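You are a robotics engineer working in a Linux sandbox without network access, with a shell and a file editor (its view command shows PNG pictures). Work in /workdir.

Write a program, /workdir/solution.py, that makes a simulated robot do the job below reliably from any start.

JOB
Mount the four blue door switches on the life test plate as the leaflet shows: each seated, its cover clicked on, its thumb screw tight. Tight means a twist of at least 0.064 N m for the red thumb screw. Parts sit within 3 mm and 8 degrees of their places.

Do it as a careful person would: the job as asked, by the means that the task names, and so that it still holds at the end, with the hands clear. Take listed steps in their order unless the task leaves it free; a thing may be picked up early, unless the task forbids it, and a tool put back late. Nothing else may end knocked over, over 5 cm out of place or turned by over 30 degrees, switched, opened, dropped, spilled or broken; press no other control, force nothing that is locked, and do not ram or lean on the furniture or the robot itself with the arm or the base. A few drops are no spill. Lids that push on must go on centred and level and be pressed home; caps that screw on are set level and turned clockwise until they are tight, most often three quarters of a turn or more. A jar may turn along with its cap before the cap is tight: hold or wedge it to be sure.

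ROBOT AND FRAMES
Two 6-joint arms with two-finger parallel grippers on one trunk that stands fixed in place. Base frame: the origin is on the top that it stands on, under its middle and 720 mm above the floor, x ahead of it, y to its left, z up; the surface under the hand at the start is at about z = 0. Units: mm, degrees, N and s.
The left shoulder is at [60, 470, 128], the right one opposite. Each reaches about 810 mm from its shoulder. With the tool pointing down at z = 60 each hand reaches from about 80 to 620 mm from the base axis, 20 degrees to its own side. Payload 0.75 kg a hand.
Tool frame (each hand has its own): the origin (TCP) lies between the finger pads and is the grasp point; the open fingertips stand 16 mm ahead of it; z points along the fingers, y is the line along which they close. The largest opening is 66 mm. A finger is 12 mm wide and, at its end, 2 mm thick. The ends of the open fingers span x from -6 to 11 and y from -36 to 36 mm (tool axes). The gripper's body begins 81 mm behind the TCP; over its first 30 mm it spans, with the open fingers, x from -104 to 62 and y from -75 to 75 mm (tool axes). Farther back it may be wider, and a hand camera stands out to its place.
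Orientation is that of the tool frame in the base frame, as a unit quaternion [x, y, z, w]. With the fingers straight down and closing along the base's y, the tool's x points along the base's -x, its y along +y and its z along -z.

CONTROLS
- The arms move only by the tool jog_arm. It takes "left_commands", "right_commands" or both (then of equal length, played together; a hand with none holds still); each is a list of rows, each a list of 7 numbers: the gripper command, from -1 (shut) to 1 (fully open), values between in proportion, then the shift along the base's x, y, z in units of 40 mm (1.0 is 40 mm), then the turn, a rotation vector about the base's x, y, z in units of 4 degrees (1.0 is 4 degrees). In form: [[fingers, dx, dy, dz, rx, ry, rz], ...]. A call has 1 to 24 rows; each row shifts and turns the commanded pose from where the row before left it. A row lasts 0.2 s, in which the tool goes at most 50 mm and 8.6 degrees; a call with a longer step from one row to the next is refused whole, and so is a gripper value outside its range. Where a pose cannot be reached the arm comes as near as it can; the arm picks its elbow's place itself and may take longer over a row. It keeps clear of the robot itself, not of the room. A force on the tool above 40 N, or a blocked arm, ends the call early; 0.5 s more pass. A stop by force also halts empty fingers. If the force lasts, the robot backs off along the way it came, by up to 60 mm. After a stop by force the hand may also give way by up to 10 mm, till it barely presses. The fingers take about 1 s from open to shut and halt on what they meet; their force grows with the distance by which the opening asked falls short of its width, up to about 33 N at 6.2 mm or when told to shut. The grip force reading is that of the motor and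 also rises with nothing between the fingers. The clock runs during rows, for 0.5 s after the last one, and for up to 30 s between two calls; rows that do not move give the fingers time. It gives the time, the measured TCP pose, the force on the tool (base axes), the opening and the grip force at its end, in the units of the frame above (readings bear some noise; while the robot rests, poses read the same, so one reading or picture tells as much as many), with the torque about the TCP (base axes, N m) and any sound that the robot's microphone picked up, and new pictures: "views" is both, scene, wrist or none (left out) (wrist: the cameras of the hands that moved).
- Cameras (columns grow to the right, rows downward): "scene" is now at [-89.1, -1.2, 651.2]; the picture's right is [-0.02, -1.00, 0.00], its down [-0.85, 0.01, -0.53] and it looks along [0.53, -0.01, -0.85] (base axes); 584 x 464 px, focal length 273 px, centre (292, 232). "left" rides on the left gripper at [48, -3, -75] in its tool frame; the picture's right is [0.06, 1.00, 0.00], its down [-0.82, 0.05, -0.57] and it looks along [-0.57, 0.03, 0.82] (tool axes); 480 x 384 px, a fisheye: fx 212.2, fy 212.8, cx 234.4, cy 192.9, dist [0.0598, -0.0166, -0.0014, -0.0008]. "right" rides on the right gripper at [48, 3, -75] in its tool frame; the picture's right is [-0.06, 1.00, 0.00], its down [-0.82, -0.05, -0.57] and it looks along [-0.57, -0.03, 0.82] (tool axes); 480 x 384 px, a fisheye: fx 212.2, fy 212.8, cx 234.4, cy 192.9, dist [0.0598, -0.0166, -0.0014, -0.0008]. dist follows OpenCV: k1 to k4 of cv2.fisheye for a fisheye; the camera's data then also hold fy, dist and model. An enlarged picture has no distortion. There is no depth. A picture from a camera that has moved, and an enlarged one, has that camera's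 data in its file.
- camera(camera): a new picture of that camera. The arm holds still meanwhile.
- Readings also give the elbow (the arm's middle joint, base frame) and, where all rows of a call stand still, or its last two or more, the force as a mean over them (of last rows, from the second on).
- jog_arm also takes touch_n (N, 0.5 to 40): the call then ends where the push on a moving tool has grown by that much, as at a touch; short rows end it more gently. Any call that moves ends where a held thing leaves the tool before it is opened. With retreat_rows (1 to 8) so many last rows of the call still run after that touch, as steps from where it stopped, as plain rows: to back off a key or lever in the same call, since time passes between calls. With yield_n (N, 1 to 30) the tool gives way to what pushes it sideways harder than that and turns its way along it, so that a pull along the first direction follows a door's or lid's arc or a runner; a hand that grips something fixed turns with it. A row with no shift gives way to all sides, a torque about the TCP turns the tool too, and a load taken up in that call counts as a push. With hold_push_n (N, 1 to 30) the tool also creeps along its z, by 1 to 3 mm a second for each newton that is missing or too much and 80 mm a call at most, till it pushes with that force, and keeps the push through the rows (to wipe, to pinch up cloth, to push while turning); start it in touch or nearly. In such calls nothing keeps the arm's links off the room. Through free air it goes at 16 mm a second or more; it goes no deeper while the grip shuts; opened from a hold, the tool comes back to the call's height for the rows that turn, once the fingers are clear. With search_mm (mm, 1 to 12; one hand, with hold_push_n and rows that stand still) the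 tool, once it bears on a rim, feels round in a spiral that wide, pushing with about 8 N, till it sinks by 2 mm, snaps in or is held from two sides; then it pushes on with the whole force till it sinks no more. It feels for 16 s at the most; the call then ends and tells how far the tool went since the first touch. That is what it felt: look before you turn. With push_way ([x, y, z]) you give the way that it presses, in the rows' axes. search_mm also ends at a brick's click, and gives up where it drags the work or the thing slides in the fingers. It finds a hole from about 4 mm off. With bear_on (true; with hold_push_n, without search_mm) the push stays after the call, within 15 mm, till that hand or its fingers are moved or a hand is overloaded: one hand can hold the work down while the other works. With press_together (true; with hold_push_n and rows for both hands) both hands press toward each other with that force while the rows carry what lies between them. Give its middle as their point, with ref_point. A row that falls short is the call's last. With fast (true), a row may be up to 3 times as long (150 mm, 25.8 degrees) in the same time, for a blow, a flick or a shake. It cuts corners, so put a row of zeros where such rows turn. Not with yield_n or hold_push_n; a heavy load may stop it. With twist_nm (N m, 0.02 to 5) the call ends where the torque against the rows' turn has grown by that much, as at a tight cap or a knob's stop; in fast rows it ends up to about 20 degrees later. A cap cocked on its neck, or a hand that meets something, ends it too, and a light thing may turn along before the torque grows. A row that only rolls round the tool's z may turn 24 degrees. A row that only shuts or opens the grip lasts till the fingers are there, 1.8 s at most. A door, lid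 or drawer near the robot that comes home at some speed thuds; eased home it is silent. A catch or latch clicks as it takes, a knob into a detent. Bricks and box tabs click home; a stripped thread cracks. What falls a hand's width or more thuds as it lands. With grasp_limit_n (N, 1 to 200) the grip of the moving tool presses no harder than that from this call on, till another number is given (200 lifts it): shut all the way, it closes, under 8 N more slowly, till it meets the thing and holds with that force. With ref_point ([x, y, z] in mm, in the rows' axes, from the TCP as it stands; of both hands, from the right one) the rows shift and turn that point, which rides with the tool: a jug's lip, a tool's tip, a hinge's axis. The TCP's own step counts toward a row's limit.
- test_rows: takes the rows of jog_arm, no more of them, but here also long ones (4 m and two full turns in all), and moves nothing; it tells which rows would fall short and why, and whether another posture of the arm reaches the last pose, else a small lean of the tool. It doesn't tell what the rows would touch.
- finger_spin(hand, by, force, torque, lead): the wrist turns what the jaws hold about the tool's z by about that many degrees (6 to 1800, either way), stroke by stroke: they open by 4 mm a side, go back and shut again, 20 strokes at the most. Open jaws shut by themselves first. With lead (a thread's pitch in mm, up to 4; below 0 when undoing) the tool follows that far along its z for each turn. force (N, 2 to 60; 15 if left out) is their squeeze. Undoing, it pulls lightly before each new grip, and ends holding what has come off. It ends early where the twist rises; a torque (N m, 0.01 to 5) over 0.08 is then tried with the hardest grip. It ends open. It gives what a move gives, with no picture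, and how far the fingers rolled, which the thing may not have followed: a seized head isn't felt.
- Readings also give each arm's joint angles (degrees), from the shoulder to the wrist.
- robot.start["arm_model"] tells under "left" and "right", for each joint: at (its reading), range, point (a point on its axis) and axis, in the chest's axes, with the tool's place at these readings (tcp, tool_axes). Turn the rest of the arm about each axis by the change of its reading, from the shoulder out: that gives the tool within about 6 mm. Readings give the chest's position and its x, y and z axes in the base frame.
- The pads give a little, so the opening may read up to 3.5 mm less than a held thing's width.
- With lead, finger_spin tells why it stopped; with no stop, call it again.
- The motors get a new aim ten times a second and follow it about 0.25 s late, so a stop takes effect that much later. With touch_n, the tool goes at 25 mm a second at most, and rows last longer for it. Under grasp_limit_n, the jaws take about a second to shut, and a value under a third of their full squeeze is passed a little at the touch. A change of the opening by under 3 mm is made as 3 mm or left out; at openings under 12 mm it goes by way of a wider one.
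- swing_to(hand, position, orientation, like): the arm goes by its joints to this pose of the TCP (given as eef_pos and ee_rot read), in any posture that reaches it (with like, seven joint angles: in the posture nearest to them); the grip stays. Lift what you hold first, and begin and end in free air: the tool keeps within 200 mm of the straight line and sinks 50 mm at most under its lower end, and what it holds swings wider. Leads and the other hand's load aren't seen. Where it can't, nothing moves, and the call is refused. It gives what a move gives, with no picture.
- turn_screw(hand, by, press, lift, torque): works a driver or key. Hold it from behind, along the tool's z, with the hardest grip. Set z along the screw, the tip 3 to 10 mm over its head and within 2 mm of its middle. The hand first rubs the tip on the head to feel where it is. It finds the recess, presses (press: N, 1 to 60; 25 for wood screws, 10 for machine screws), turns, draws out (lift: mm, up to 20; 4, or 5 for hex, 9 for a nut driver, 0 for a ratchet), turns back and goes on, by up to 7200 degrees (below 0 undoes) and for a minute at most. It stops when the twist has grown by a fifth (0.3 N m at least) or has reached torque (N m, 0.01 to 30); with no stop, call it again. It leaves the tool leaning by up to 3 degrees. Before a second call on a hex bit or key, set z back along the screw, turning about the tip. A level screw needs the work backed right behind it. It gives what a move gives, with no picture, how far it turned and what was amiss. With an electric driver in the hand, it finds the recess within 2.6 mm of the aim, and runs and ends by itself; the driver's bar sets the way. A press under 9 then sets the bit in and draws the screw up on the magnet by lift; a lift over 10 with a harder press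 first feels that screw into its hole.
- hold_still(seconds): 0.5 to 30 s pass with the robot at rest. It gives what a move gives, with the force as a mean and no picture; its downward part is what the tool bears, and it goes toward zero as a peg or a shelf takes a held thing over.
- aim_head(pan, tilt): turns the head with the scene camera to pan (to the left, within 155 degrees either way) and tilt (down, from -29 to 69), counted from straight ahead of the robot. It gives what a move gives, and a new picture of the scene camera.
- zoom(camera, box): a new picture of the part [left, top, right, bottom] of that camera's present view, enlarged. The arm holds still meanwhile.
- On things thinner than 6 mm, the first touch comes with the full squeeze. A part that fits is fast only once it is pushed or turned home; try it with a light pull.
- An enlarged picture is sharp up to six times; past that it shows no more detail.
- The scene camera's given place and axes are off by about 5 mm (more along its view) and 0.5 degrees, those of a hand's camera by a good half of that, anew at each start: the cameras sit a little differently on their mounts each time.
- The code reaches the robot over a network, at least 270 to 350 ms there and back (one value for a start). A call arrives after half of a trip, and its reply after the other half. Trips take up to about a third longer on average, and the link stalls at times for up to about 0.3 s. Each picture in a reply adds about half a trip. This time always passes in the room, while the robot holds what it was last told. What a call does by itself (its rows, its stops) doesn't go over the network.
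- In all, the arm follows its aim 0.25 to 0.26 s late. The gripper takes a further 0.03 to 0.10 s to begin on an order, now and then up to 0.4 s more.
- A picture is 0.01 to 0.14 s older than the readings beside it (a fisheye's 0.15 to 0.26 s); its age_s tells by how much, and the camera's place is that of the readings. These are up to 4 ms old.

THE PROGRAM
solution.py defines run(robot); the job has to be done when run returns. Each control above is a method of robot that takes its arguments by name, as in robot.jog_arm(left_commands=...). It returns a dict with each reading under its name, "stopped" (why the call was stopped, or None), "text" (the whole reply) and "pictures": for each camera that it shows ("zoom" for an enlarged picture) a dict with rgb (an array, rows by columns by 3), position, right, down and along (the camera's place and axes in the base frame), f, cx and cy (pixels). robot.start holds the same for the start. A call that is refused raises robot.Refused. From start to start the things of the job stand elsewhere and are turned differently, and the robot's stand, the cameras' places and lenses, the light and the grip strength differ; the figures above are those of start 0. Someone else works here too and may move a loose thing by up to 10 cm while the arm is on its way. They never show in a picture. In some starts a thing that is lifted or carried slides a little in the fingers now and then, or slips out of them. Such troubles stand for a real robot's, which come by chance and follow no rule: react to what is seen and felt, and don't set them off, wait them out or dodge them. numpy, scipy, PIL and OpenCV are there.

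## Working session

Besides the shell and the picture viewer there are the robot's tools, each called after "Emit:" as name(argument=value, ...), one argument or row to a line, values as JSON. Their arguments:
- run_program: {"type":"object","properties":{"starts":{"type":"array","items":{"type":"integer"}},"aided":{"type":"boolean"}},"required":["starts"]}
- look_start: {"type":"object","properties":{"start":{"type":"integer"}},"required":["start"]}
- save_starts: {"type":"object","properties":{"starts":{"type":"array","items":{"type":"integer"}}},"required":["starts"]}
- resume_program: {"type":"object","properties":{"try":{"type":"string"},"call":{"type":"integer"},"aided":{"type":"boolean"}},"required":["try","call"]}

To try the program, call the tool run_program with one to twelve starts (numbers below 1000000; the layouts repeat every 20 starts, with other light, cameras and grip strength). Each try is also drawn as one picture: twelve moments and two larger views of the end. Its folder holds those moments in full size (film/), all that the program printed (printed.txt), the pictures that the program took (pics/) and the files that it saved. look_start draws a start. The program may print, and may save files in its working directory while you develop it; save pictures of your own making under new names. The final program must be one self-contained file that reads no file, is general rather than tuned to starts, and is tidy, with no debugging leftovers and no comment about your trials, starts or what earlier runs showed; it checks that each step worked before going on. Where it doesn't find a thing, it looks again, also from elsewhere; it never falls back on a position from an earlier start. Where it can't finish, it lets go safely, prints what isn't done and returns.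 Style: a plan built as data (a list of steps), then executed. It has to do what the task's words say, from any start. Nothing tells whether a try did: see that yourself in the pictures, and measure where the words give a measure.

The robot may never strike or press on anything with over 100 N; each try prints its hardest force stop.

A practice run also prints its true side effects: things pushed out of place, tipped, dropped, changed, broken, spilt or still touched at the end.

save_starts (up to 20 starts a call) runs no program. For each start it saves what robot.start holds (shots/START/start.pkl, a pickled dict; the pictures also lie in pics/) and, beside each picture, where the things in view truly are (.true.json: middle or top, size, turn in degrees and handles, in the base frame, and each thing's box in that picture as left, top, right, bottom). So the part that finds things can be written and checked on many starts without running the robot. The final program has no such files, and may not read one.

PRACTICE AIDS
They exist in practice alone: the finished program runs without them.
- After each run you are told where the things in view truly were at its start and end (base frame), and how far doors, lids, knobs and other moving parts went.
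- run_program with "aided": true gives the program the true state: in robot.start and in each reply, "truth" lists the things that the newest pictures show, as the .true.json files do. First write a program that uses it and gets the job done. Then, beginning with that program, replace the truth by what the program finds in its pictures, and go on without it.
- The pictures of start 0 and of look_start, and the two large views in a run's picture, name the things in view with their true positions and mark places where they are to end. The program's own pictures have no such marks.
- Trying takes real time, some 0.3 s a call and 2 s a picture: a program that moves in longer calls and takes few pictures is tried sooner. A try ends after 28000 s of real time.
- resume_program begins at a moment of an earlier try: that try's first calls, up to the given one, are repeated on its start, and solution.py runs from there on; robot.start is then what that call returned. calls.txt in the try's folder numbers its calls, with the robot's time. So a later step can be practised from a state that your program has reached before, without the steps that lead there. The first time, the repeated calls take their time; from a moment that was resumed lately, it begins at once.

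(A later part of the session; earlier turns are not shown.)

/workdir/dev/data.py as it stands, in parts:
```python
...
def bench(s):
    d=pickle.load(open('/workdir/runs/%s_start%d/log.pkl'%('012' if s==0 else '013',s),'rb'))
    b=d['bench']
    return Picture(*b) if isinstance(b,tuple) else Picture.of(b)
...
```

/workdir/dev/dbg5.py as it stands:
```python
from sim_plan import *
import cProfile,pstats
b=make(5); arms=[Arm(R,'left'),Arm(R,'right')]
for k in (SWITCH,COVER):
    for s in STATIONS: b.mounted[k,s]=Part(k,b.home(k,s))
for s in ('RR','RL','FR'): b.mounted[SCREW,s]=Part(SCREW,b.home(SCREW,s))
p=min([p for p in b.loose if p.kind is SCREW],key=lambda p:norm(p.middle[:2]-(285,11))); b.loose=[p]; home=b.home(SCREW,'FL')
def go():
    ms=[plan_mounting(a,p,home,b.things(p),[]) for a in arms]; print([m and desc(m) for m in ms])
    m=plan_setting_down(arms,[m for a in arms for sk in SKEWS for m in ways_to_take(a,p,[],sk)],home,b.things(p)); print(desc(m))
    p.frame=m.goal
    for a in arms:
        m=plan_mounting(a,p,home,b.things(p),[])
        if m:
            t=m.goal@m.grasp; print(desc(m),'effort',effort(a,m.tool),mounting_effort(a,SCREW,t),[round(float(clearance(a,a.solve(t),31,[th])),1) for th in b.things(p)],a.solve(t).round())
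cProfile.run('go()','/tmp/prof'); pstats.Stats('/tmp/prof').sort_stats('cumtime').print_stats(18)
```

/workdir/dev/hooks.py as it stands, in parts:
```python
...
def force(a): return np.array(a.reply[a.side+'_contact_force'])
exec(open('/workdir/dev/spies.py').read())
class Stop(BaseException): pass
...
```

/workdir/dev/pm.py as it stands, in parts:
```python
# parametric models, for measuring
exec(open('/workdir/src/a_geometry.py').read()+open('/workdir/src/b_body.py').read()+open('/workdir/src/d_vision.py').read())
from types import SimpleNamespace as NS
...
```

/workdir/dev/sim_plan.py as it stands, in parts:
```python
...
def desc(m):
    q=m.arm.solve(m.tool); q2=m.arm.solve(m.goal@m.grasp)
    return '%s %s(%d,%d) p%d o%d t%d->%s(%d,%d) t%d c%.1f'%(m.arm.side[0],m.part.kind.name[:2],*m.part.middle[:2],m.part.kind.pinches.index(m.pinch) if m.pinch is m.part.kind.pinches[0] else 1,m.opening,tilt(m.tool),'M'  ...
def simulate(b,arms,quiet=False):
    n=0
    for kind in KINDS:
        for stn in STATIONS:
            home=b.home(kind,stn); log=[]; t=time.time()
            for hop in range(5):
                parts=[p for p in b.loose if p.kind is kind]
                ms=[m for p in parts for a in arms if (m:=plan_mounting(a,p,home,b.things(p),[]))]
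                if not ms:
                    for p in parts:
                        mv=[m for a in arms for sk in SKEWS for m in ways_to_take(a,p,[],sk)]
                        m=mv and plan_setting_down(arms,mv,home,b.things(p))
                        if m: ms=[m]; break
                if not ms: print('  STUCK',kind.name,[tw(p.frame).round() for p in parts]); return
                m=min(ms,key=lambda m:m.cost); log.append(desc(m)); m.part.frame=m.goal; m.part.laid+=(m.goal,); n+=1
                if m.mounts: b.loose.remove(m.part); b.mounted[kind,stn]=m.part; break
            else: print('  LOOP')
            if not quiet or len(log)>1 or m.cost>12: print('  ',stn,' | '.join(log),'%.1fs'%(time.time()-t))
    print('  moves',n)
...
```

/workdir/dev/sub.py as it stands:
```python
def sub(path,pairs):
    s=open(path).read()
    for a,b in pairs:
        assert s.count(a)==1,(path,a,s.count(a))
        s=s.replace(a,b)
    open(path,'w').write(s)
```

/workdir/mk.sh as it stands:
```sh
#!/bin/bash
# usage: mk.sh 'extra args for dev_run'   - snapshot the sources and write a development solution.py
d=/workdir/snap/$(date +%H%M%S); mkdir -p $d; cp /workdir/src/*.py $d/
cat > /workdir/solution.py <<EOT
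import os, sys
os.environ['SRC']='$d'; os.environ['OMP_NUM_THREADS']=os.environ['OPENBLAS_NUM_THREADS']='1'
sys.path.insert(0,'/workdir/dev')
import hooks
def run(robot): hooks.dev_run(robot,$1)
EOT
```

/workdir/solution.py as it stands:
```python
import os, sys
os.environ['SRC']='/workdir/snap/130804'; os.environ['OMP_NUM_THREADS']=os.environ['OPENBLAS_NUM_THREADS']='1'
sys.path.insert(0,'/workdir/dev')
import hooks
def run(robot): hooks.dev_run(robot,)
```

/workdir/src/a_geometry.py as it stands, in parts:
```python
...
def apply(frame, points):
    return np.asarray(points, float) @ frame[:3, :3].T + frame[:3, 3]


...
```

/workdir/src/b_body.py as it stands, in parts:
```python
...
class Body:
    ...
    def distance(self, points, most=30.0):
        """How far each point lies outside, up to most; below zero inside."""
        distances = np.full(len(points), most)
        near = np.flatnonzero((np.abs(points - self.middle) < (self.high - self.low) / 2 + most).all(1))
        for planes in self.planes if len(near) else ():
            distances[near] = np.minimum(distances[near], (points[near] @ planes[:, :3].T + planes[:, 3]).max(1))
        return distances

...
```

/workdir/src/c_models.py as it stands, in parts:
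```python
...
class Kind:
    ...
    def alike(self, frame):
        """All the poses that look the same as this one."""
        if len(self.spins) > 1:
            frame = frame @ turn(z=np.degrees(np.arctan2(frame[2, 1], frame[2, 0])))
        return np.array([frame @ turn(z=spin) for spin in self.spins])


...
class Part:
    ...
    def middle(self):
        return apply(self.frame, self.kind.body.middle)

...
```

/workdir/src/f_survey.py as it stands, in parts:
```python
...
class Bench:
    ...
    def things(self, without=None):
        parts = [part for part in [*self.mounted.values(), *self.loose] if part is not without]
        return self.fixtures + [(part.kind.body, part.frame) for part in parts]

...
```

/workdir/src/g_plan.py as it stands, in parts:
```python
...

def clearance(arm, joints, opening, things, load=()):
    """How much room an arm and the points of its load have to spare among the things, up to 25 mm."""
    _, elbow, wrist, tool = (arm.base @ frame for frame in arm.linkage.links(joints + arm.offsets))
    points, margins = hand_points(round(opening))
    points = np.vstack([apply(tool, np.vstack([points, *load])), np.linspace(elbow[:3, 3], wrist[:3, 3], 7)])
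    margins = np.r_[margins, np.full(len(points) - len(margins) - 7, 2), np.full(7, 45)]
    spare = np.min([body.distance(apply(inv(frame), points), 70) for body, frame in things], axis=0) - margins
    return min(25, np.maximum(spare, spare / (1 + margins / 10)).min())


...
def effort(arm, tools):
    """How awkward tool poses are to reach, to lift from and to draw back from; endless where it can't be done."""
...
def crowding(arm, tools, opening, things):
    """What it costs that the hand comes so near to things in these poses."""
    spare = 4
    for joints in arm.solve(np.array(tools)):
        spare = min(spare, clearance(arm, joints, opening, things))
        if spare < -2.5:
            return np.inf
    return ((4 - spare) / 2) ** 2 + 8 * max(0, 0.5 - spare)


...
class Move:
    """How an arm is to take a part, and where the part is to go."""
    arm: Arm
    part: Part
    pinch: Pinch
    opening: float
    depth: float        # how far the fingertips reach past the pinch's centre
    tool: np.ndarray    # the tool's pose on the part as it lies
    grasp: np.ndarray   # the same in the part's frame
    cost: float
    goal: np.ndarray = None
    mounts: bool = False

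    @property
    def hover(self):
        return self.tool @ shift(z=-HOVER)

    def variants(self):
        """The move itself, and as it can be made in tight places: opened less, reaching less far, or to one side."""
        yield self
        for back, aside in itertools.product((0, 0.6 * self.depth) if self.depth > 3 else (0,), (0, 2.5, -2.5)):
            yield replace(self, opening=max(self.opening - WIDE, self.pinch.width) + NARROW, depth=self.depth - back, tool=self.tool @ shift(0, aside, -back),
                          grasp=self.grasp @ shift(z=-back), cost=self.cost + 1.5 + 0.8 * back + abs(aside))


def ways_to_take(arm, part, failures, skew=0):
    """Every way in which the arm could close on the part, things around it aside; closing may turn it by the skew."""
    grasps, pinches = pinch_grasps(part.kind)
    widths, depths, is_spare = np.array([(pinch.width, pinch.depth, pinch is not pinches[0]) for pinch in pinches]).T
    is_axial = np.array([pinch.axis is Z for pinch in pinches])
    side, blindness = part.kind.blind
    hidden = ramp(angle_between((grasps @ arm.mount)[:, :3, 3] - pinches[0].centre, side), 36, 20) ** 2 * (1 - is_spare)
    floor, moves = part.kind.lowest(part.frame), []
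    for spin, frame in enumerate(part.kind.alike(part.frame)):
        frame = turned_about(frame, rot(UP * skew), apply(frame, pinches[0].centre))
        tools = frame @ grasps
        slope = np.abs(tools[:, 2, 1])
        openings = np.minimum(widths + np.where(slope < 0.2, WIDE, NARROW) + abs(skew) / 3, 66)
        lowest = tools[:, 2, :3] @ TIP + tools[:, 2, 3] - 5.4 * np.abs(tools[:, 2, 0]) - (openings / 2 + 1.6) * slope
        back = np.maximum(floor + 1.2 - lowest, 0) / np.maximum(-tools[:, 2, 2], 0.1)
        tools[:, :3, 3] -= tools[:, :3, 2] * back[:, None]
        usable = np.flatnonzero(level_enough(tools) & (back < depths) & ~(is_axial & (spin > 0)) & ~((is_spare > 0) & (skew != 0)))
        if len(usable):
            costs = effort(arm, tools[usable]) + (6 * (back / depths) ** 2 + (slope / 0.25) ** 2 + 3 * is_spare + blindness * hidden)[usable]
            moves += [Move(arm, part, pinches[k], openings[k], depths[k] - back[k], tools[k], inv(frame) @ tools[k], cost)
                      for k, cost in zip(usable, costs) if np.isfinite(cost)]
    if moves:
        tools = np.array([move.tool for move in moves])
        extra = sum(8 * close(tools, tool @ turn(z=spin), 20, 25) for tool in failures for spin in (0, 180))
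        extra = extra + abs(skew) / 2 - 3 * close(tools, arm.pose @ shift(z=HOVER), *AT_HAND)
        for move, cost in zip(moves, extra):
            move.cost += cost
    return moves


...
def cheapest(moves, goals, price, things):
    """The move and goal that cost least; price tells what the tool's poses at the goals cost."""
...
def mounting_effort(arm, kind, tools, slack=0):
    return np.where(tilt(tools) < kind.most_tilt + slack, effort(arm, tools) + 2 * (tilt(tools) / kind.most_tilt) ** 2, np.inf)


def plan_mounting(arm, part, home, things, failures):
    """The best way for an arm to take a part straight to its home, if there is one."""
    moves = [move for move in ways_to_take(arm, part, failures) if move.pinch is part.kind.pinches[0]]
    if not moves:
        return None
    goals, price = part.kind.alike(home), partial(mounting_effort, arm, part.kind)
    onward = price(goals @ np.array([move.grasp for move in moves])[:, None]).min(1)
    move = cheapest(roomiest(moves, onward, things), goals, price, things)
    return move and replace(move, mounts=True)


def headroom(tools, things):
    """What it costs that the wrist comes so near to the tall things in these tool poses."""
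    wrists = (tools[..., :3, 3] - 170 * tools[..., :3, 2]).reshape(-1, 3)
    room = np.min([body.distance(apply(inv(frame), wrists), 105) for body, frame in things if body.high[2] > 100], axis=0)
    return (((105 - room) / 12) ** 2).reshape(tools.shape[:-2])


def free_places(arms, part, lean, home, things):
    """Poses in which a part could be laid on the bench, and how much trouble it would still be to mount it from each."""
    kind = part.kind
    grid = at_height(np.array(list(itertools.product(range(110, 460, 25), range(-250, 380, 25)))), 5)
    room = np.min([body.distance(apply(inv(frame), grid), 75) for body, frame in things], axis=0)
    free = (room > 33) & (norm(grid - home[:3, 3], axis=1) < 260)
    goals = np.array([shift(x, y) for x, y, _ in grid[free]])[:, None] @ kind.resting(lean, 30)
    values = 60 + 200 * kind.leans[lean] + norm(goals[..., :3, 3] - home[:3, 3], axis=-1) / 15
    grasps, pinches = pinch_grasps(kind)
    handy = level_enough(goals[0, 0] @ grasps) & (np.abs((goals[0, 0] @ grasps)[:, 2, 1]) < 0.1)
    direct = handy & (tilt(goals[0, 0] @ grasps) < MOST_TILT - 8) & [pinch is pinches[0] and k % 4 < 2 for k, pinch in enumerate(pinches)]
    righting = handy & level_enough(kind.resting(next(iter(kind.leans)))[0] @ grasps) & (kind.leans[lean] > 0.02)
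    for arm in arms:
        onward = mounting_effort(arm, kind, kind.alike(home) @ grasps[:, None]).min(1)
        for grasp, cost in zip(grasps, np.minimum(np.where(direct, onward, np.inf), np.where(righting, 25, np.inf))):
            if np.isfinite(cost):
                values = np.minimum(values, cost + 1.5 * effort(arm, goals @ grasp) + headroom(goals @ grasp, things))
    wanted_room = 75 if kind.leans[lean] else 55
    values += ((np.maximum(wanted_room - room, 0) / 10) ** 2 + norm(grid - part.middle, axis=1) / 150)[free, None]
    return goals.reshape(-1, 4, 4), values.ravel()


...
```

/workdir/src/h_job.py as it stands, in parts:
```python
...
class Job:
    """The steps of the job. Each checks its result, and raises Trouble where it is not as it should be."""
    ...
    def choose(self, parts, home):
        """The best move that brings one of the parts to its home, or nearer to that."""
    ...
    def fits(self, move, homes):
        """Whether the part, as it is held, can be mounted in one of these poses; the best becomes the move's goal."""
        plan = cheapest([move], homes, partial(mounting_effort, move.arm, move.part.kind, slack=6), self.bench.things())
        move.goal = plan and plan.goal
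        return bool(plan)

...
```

```bash
cd /workdir && cat > /tmp/e4.py <<'E'
import sys; sys.path.insert(0,'/workdir/dev')
from sub import sub
sub('/workdir/src/b_body.py',[
('''        distances = np.full(len(points), most)
        near = np.flatnonzero((np.abs(points - self.middle) < (self.high - self.low) / 2 + most).all(1))
''','''        distances = np.zeros(len(points)) + most
        near = np.flatnonzero((np.abs(points - self.middle) - (self.high - self.low) / 2).max(1) < most)
'''),
])
sub('/workdir/src/g_plan.py',[
('''things, load=()):
    """How much room an arm and the points of its load have to spare among the things, up to 25 mm."""''','''things, load=(), most=25):
    """How much room an arm and the points of its load have to spare among the things, up to most."""'''),
('''    spare = np.min([body.distance(apply(inv(frame), points), 70) for body, frame in things], axis=0) - margins
    return min(25, np.maximum(spare, spare / (1 + margins / 10)).min())
''','''    spare = np.min([body.distance(apply(inv(frame), points), margins + most) for body, frame in things], axis=0) - margins
    return np.maximum(spare, spare / (1 + margins / 10)).min()
'''),
('spare = min(spare, clearance(arm, joints, opening, things))','spare = clearance(arm, joints, opening, things, most=spare)'),
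])
E
python3 /tmp/e4.py; cd dev; python3 dbg5.py | cut -c1-300 | head -22
```

```text
start 5 survey 12.6 5.5 [0, 0, 0]
[None, None]
r sc(285,11) p0 o30 t9->S(310,-100) t9 c16.3
r sc(310,-100) p0 o30 t37->M(228,128) t55 c41.2 effort 2.2738765692191554 6.465907014243484 [23.2, 25.0, 25.0, 25.0, 25.0, 25.0, 25.0, 25.0, 25.0, 25.0, 24.7, 16.9, 12.7, 25.0, 20.3, 13.4, 9.2, 25.0, 14.6, -2.0] [ 60.  41.  73.  63.  52. -95.]
Sat Dec 26 16:14:54 2026    /tmp/prof

         3609641 function calls (3609627 primitive calls) in 23.688 seconds

   Ordered by: cumulative time
   List reduced from 236 to 18 due to restriction <18>

   ncalls  tottime  percall  cumtime  percall filename:lineno(function)
        1    0.000    0.000   23.688   23.688 {built-in method builtins.exec}
        1    0.000    0.000   23.687   23.687 <string>:1(<module>)
        1    0.002    0.002   23.687   23.687 /workdir/dev/dbg5.py:8(go)
        6    0.076    0.013   22.349    3.725 /workdir/src/g_plan.py:160(roomiest)
     1954    0.079    0.000   22.272    0.011 /workdir/src/g_plan.py:57(crowding)
     2848    1.113    0.000   20.973    0.007 /workdir/src/g_plan.py:30(clearance)
        1    0.001    0.001   20.944   20.944 /workdir/src/g_plan.py:237(plan_setting_down)
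    56640    5.378    0.000   10.899    0.000 /workdir/src/b_body.py:82(distance)
   150264    0.222    0.000    4.252    0.000 {method 'max' of 'numpy.ndarray' objects}
   159666    4.244    0.000    4.244    0.000 {method 'reduce' of 'numpy.ufunc' objects}
```

```bash
cd /workdir && cat > /tmp/e5.py <<'E'
import sys; sys.path.insert(0,'/workdir/dev')
from sub import sub
sub('/workdir/src/g_plan.py',[
('''        onward = mounting_effort(arm, kind, kind.alike(home) @ grasps[:, None]).min(1)
        for grasp, cost in zip(grasps, np.minimum(np.where(direct, onward, np.inf), np.where(righting, 25, np.inf))):
            if np.isfinite(cost):
                values = np.minimum(values, cost + 1.5 * effort(arm, goals @ grasp) + headroom(goals @ grasp, things))
''','''        for k in np.flatnonzero(direct | righting):
            plan = direct[k] and plan_seating(Move(arm, part, pinches[k], grasps[k]), kind.alike(home), things)
            cost = min(plan.cost if plan else np.inf, 25 if righting[k] else np.inf)
            if np.isfinite(cost):
                values = np.minimum(values, cost + 1.5 * effort(arm, goals @ grasps[k]) + headroom(goals @ grasps[k], things))
'''),
('''    opening: float
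    depth: float        # how far the fingertips reach past the pinch's centre
    tool: np.ndarray    # the tool's pose on the part as it lies
    grasp: np.ndarray   # the same in the part's frame
    cost: float
''','''    grasp: np.ndarray           # the tool's pose in the part's frame
    tool: np.ndarray = None     # and on the part as it lies
    opening: float = 66.0
    depth: float = 0.0          # how far the fingertips reach past the pinch's centre
    cost: float = 0.0
'''),
('Move(arm, part, pinches[k], openings[k], depths[k] - back[k], tools[k], inv(frame) @ tools[k], cost)','Move(arm, part, pinches[k], inv(frame) @ tools[k], tools[k], openings[k], depths[k] - back[k], cost)'),
('''def plan_mounting(arm''','''def plan_seating(move, homes, things, slack=0):
    """The best of these poses in which to mount a part that is held as the move says, if there is one."""
    return cheapest([move], homes, partial(mounting_effort, move.arm, move.part.kind, slack=slack), things)


def plan_mounting(arm'''),
])
sub('/workdir/src/h_job.py',[
('plan = cheapest([move], homes, partial(mounting_effort, move.arm, move.part.kind, slack=6), self.bench.things())','plan = plan_seating(move, homes, self.bench.things(), slack=6)'),
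])
E
python3 /tmp/e5.py; cd dev; python3 - <<'E'
s=open('sim_plan.py').read()
a=s.index("                ms=[m for p in parts"); b=s.index("log.append(desc(m))")
s=s[:a]+'''                job=Job.__new__(Job); job.arms={a.side:a for a in arms}; job.bench=b; job.failures=[]
                m=job.choose(parts,home)
                if not m: print('  STUCK',kind.name,[p.middle.round() for p in parts]); return
                '''+s[b:]
open('sim_plan.py','w').write(s)
E
(timeout 560 python3 sim_plan.py 5 1 2 2>&1 | cut -c1-220 >/tmp/a.txt &  timeout 560 python3 sim_plan.py 4 15 7 2>&1 | cut -c1-220 > /tmp/b.txt; wait); cat /tmp/a.txt /tmp/b.txt
```

```text
start 5 survey 20.3 7.0 [0, 0, 0]
   FR l sw(369,172) p0 o34 t1->S(385,250) t1 c3.3 | l sw(385,250) p0 o34 t29->M(214,76) t0 c1.6 1.6s
   FL l sw(47,113) p0 o44 t42->S(260,350) t35 c25.0 | l sw(260,350) p0 o34 t29->M(214,128) t0 c1.6 0.4s
   FL l co(83,-5) p1 o59 t30->S(260,350) t30 c26.5 | l co(260,350) p0 o39 t0->M(214,128) t0 c0.0 0.6s
   RL r sc(99,-149) p0 o37 t19->S(210,-175) t19 c11.2 | r sc(210,-175) p0 o37 t30->M(228,24) t59 c9.2 32.4s
   FR r sc(285,11) p0 o30 t9->S(310,-100) t9 c16.3 | l sc(310,-100) p0 o30 t37->M(228,76) t55 c12.2 27.7s
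   FL r sc(148,-29) p1 o46 t11->S(185,-125) t10 c20.1 | r sc(185,-125) p0 o37 t0->S(310,-100) t0 c10.0 | l sc(310,-100) p0 o37 t35->M(228,128) t55 c8.4 15.5s
  moves 19
start 1 survey 14.1 9.1 [0, 0, 0]
   FR l co(368,60) p1 o66 t1->S(185,100) t0 c4.6 | l co(185,100) p0 o39 t0->M(314,76) t0 c0.0 4.9s
   FL l co(370,136) p1 o66 t16->S(210,200) t15 c6.8 | l co(210,200) p0 o39 t0->M(314,128) t0 c0.0 2.0s
   FR r sc(324,-113) p0 o37 t0->S(310,-125) t0 c9.3 | r sc(310,-125) p0 o30 t33->M(328,76) t59 c19.2 11.6s
   FL l sc(250,98) p1 o53 t15->S(185,100) t15 c14.7 | l sc(185,100) p0 o37 t30->M(328,128) t59 c11.5 8.7s
  moves 16
start 2 survey 7.9 6.4 [0, 0, 0]
   FL r co(147,-41) p0 o39 t10->S(210,0) t9 c2.4 | l co(210,0) p0 o39 t0->M(314,128) t0 c0.0 0.7s
   RL l sc(242,92) p0 o30 t33->M(328,24) t59 c16.1 2.0s
   FR r sc(154,-174) p0 o37 t4->S(185,-125) t4 c9.6 | r sc(185,-125) p0 o30 t33->M(328,76) t59 c19.2 7.4s
   FL r sc(437,-68) p0 o37 t0->S(435,-100) t0 c9.4 | l sc(435,-100) p0 o37 t35->M(328,128) t54 c8.6 4.7s
  moves 15
start 4 survey 21.2 5.3 [0, 0, 0]
   RL l sw(204,168) p0 o34 t1->S(310,175) t3 c6.2 | l sw(310,175) p0 o34 t29->M(214,24) t0 c1.6 3.3s
   FR l sw(108,182) p0 o34 t10->S(185,325) t16 c5.3 | l sw(185,325) p0 o34 t29->M(214,76) t0 c1.8 2.0s
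   FL l sw(358,278) p1 o61 t3->S(185,350) t4 c35.4 | l sw(185,350) p1 o61 t40->S(210,375) t51 c16.7 | l sw(210,375) p0 o34 t29->M(214,128) t0 c1.7 1.7s
   FR r co(131,-154) p0 o39 t9->S(160,-150) t10 c3.3 | r co(160,-150) p0 o39 t0->M(214,76) t0 c2.1 0.9s
   FL r co(77,-23) p1 o59 t32->S(310,-75) t30 c22.3 | l co(310,-75) p0 o39 t10->M(214,128) t10 c2.5 0.4s
   RR r sc(357,28) p0 o30 t26->M(228,-28) t59 c14.4 4.0s
   RL l sc(269,4) p0 o30 t26->M(228,24) t54 c20.3 2.7s
   FR l sc(264,313) p0 o30 t33->M(228,76) t59 c20.0 0.7s
   FL l sc(8,213) p1 o53 t40->S(235,325) t40 c20.1 | l sc(235,325) p0 o37 t35->M(228,128) t54 c8.4 1.1s
  moves 19
start 15 survey 12.7 4.2 [0, 0, 0]
   FR r sw(433,-68) p0 o34 t8->M(314,76) t20 c12.8 0.1s
   FL l sw(240,16) p1 o61 t5->S(160,200) t4 c33.5 | l sw(160,200) p1 o61 t44->S(160,200) t47 c17.1 | l sw(160,200) p0 o34 t29->M(314,128) t0 c1.6 1.8s
   FR l co(149,95) p1 o66 t5->S(185,100) t5 c3.6 | l co(185,100) p0 o39 t0->M(314,76) t0 c0.0 1.3s
   FL r co(106,-52) p0 o39 t24->S(185,100) t25 c5.0 | l co(185,100) p0 o39 t0->M(314,128) t0 c0.0 0.8s
   FL r sc(214,-31) p0 o37 t1->S(210,-50) t0 c9.4 | l sc(210,-50) p0 o30 t33->M(328,128) t59 c16.1 5.7s
  moves 17
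start 7 survey 12.5 6.1 [0, 0, 0]
   FL l sw(111,106) p1 o61 t19->S(110,125) t34 c11.7 | l sw(110,125) p0 o34 t29->M(314,228) t0 c1.6 0.9s
   FR r co(453,-170) p0 o39 t0->S(260,-50) t0 c1.5 | l co(260,-50) p0 o39 t0->M(314,176) t0 c0.0 1.6s
   FL r co(344,-129) p0 o39 t8->S(285,-25) t10 c2.7 | l co(285,-25) p0 o39 t0->M(314,228) t0 c0.0 1.0s
   RL r sc(362,-28) p0 o30 t32->M(328,124) t59 c12.2 3.2s
   FR l sc(258,193) p0 o37 t13->S(185,200) t5 c10.1 | l sc(185,200) p0 o30 t33->M(328,176) t59 c13.4 13.7s
   FL r sc(346,13) p0 o30 t15->S(310,-24) t4 c12.6 | l sc(310,-24) p0 o30 t33->M(328,228) t59 c13.4 8.9s
  moves 17
```

```bash
cd /workdir && ./mk.sh "drops=2,cap=2900,attempts=5" && cat solution.py && python3 -c "
import ast,glob
src=''.join(open(f).read() for f in sorted(glob.glob('src/[a-y]_*.py'))); ast.parse(src); print(len(src.splitlines()))"; python3 -m pyflakes --version 2>&1 | head -1
```

```text
import os, sys
os.environ['SRC']='/workdir/snap/161904'; os.environ['OMP_NUM_THREADS']=os.environ['OPENBLAS_NUM_THREADS']='1'
sys.path.insert(0,'/workdir/dev')
import hooks
def run(robot): hooks.dev_run(robot,drops=2,cap=2900,attempts=5)
1773
python3.13: No module named pyflakes
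```

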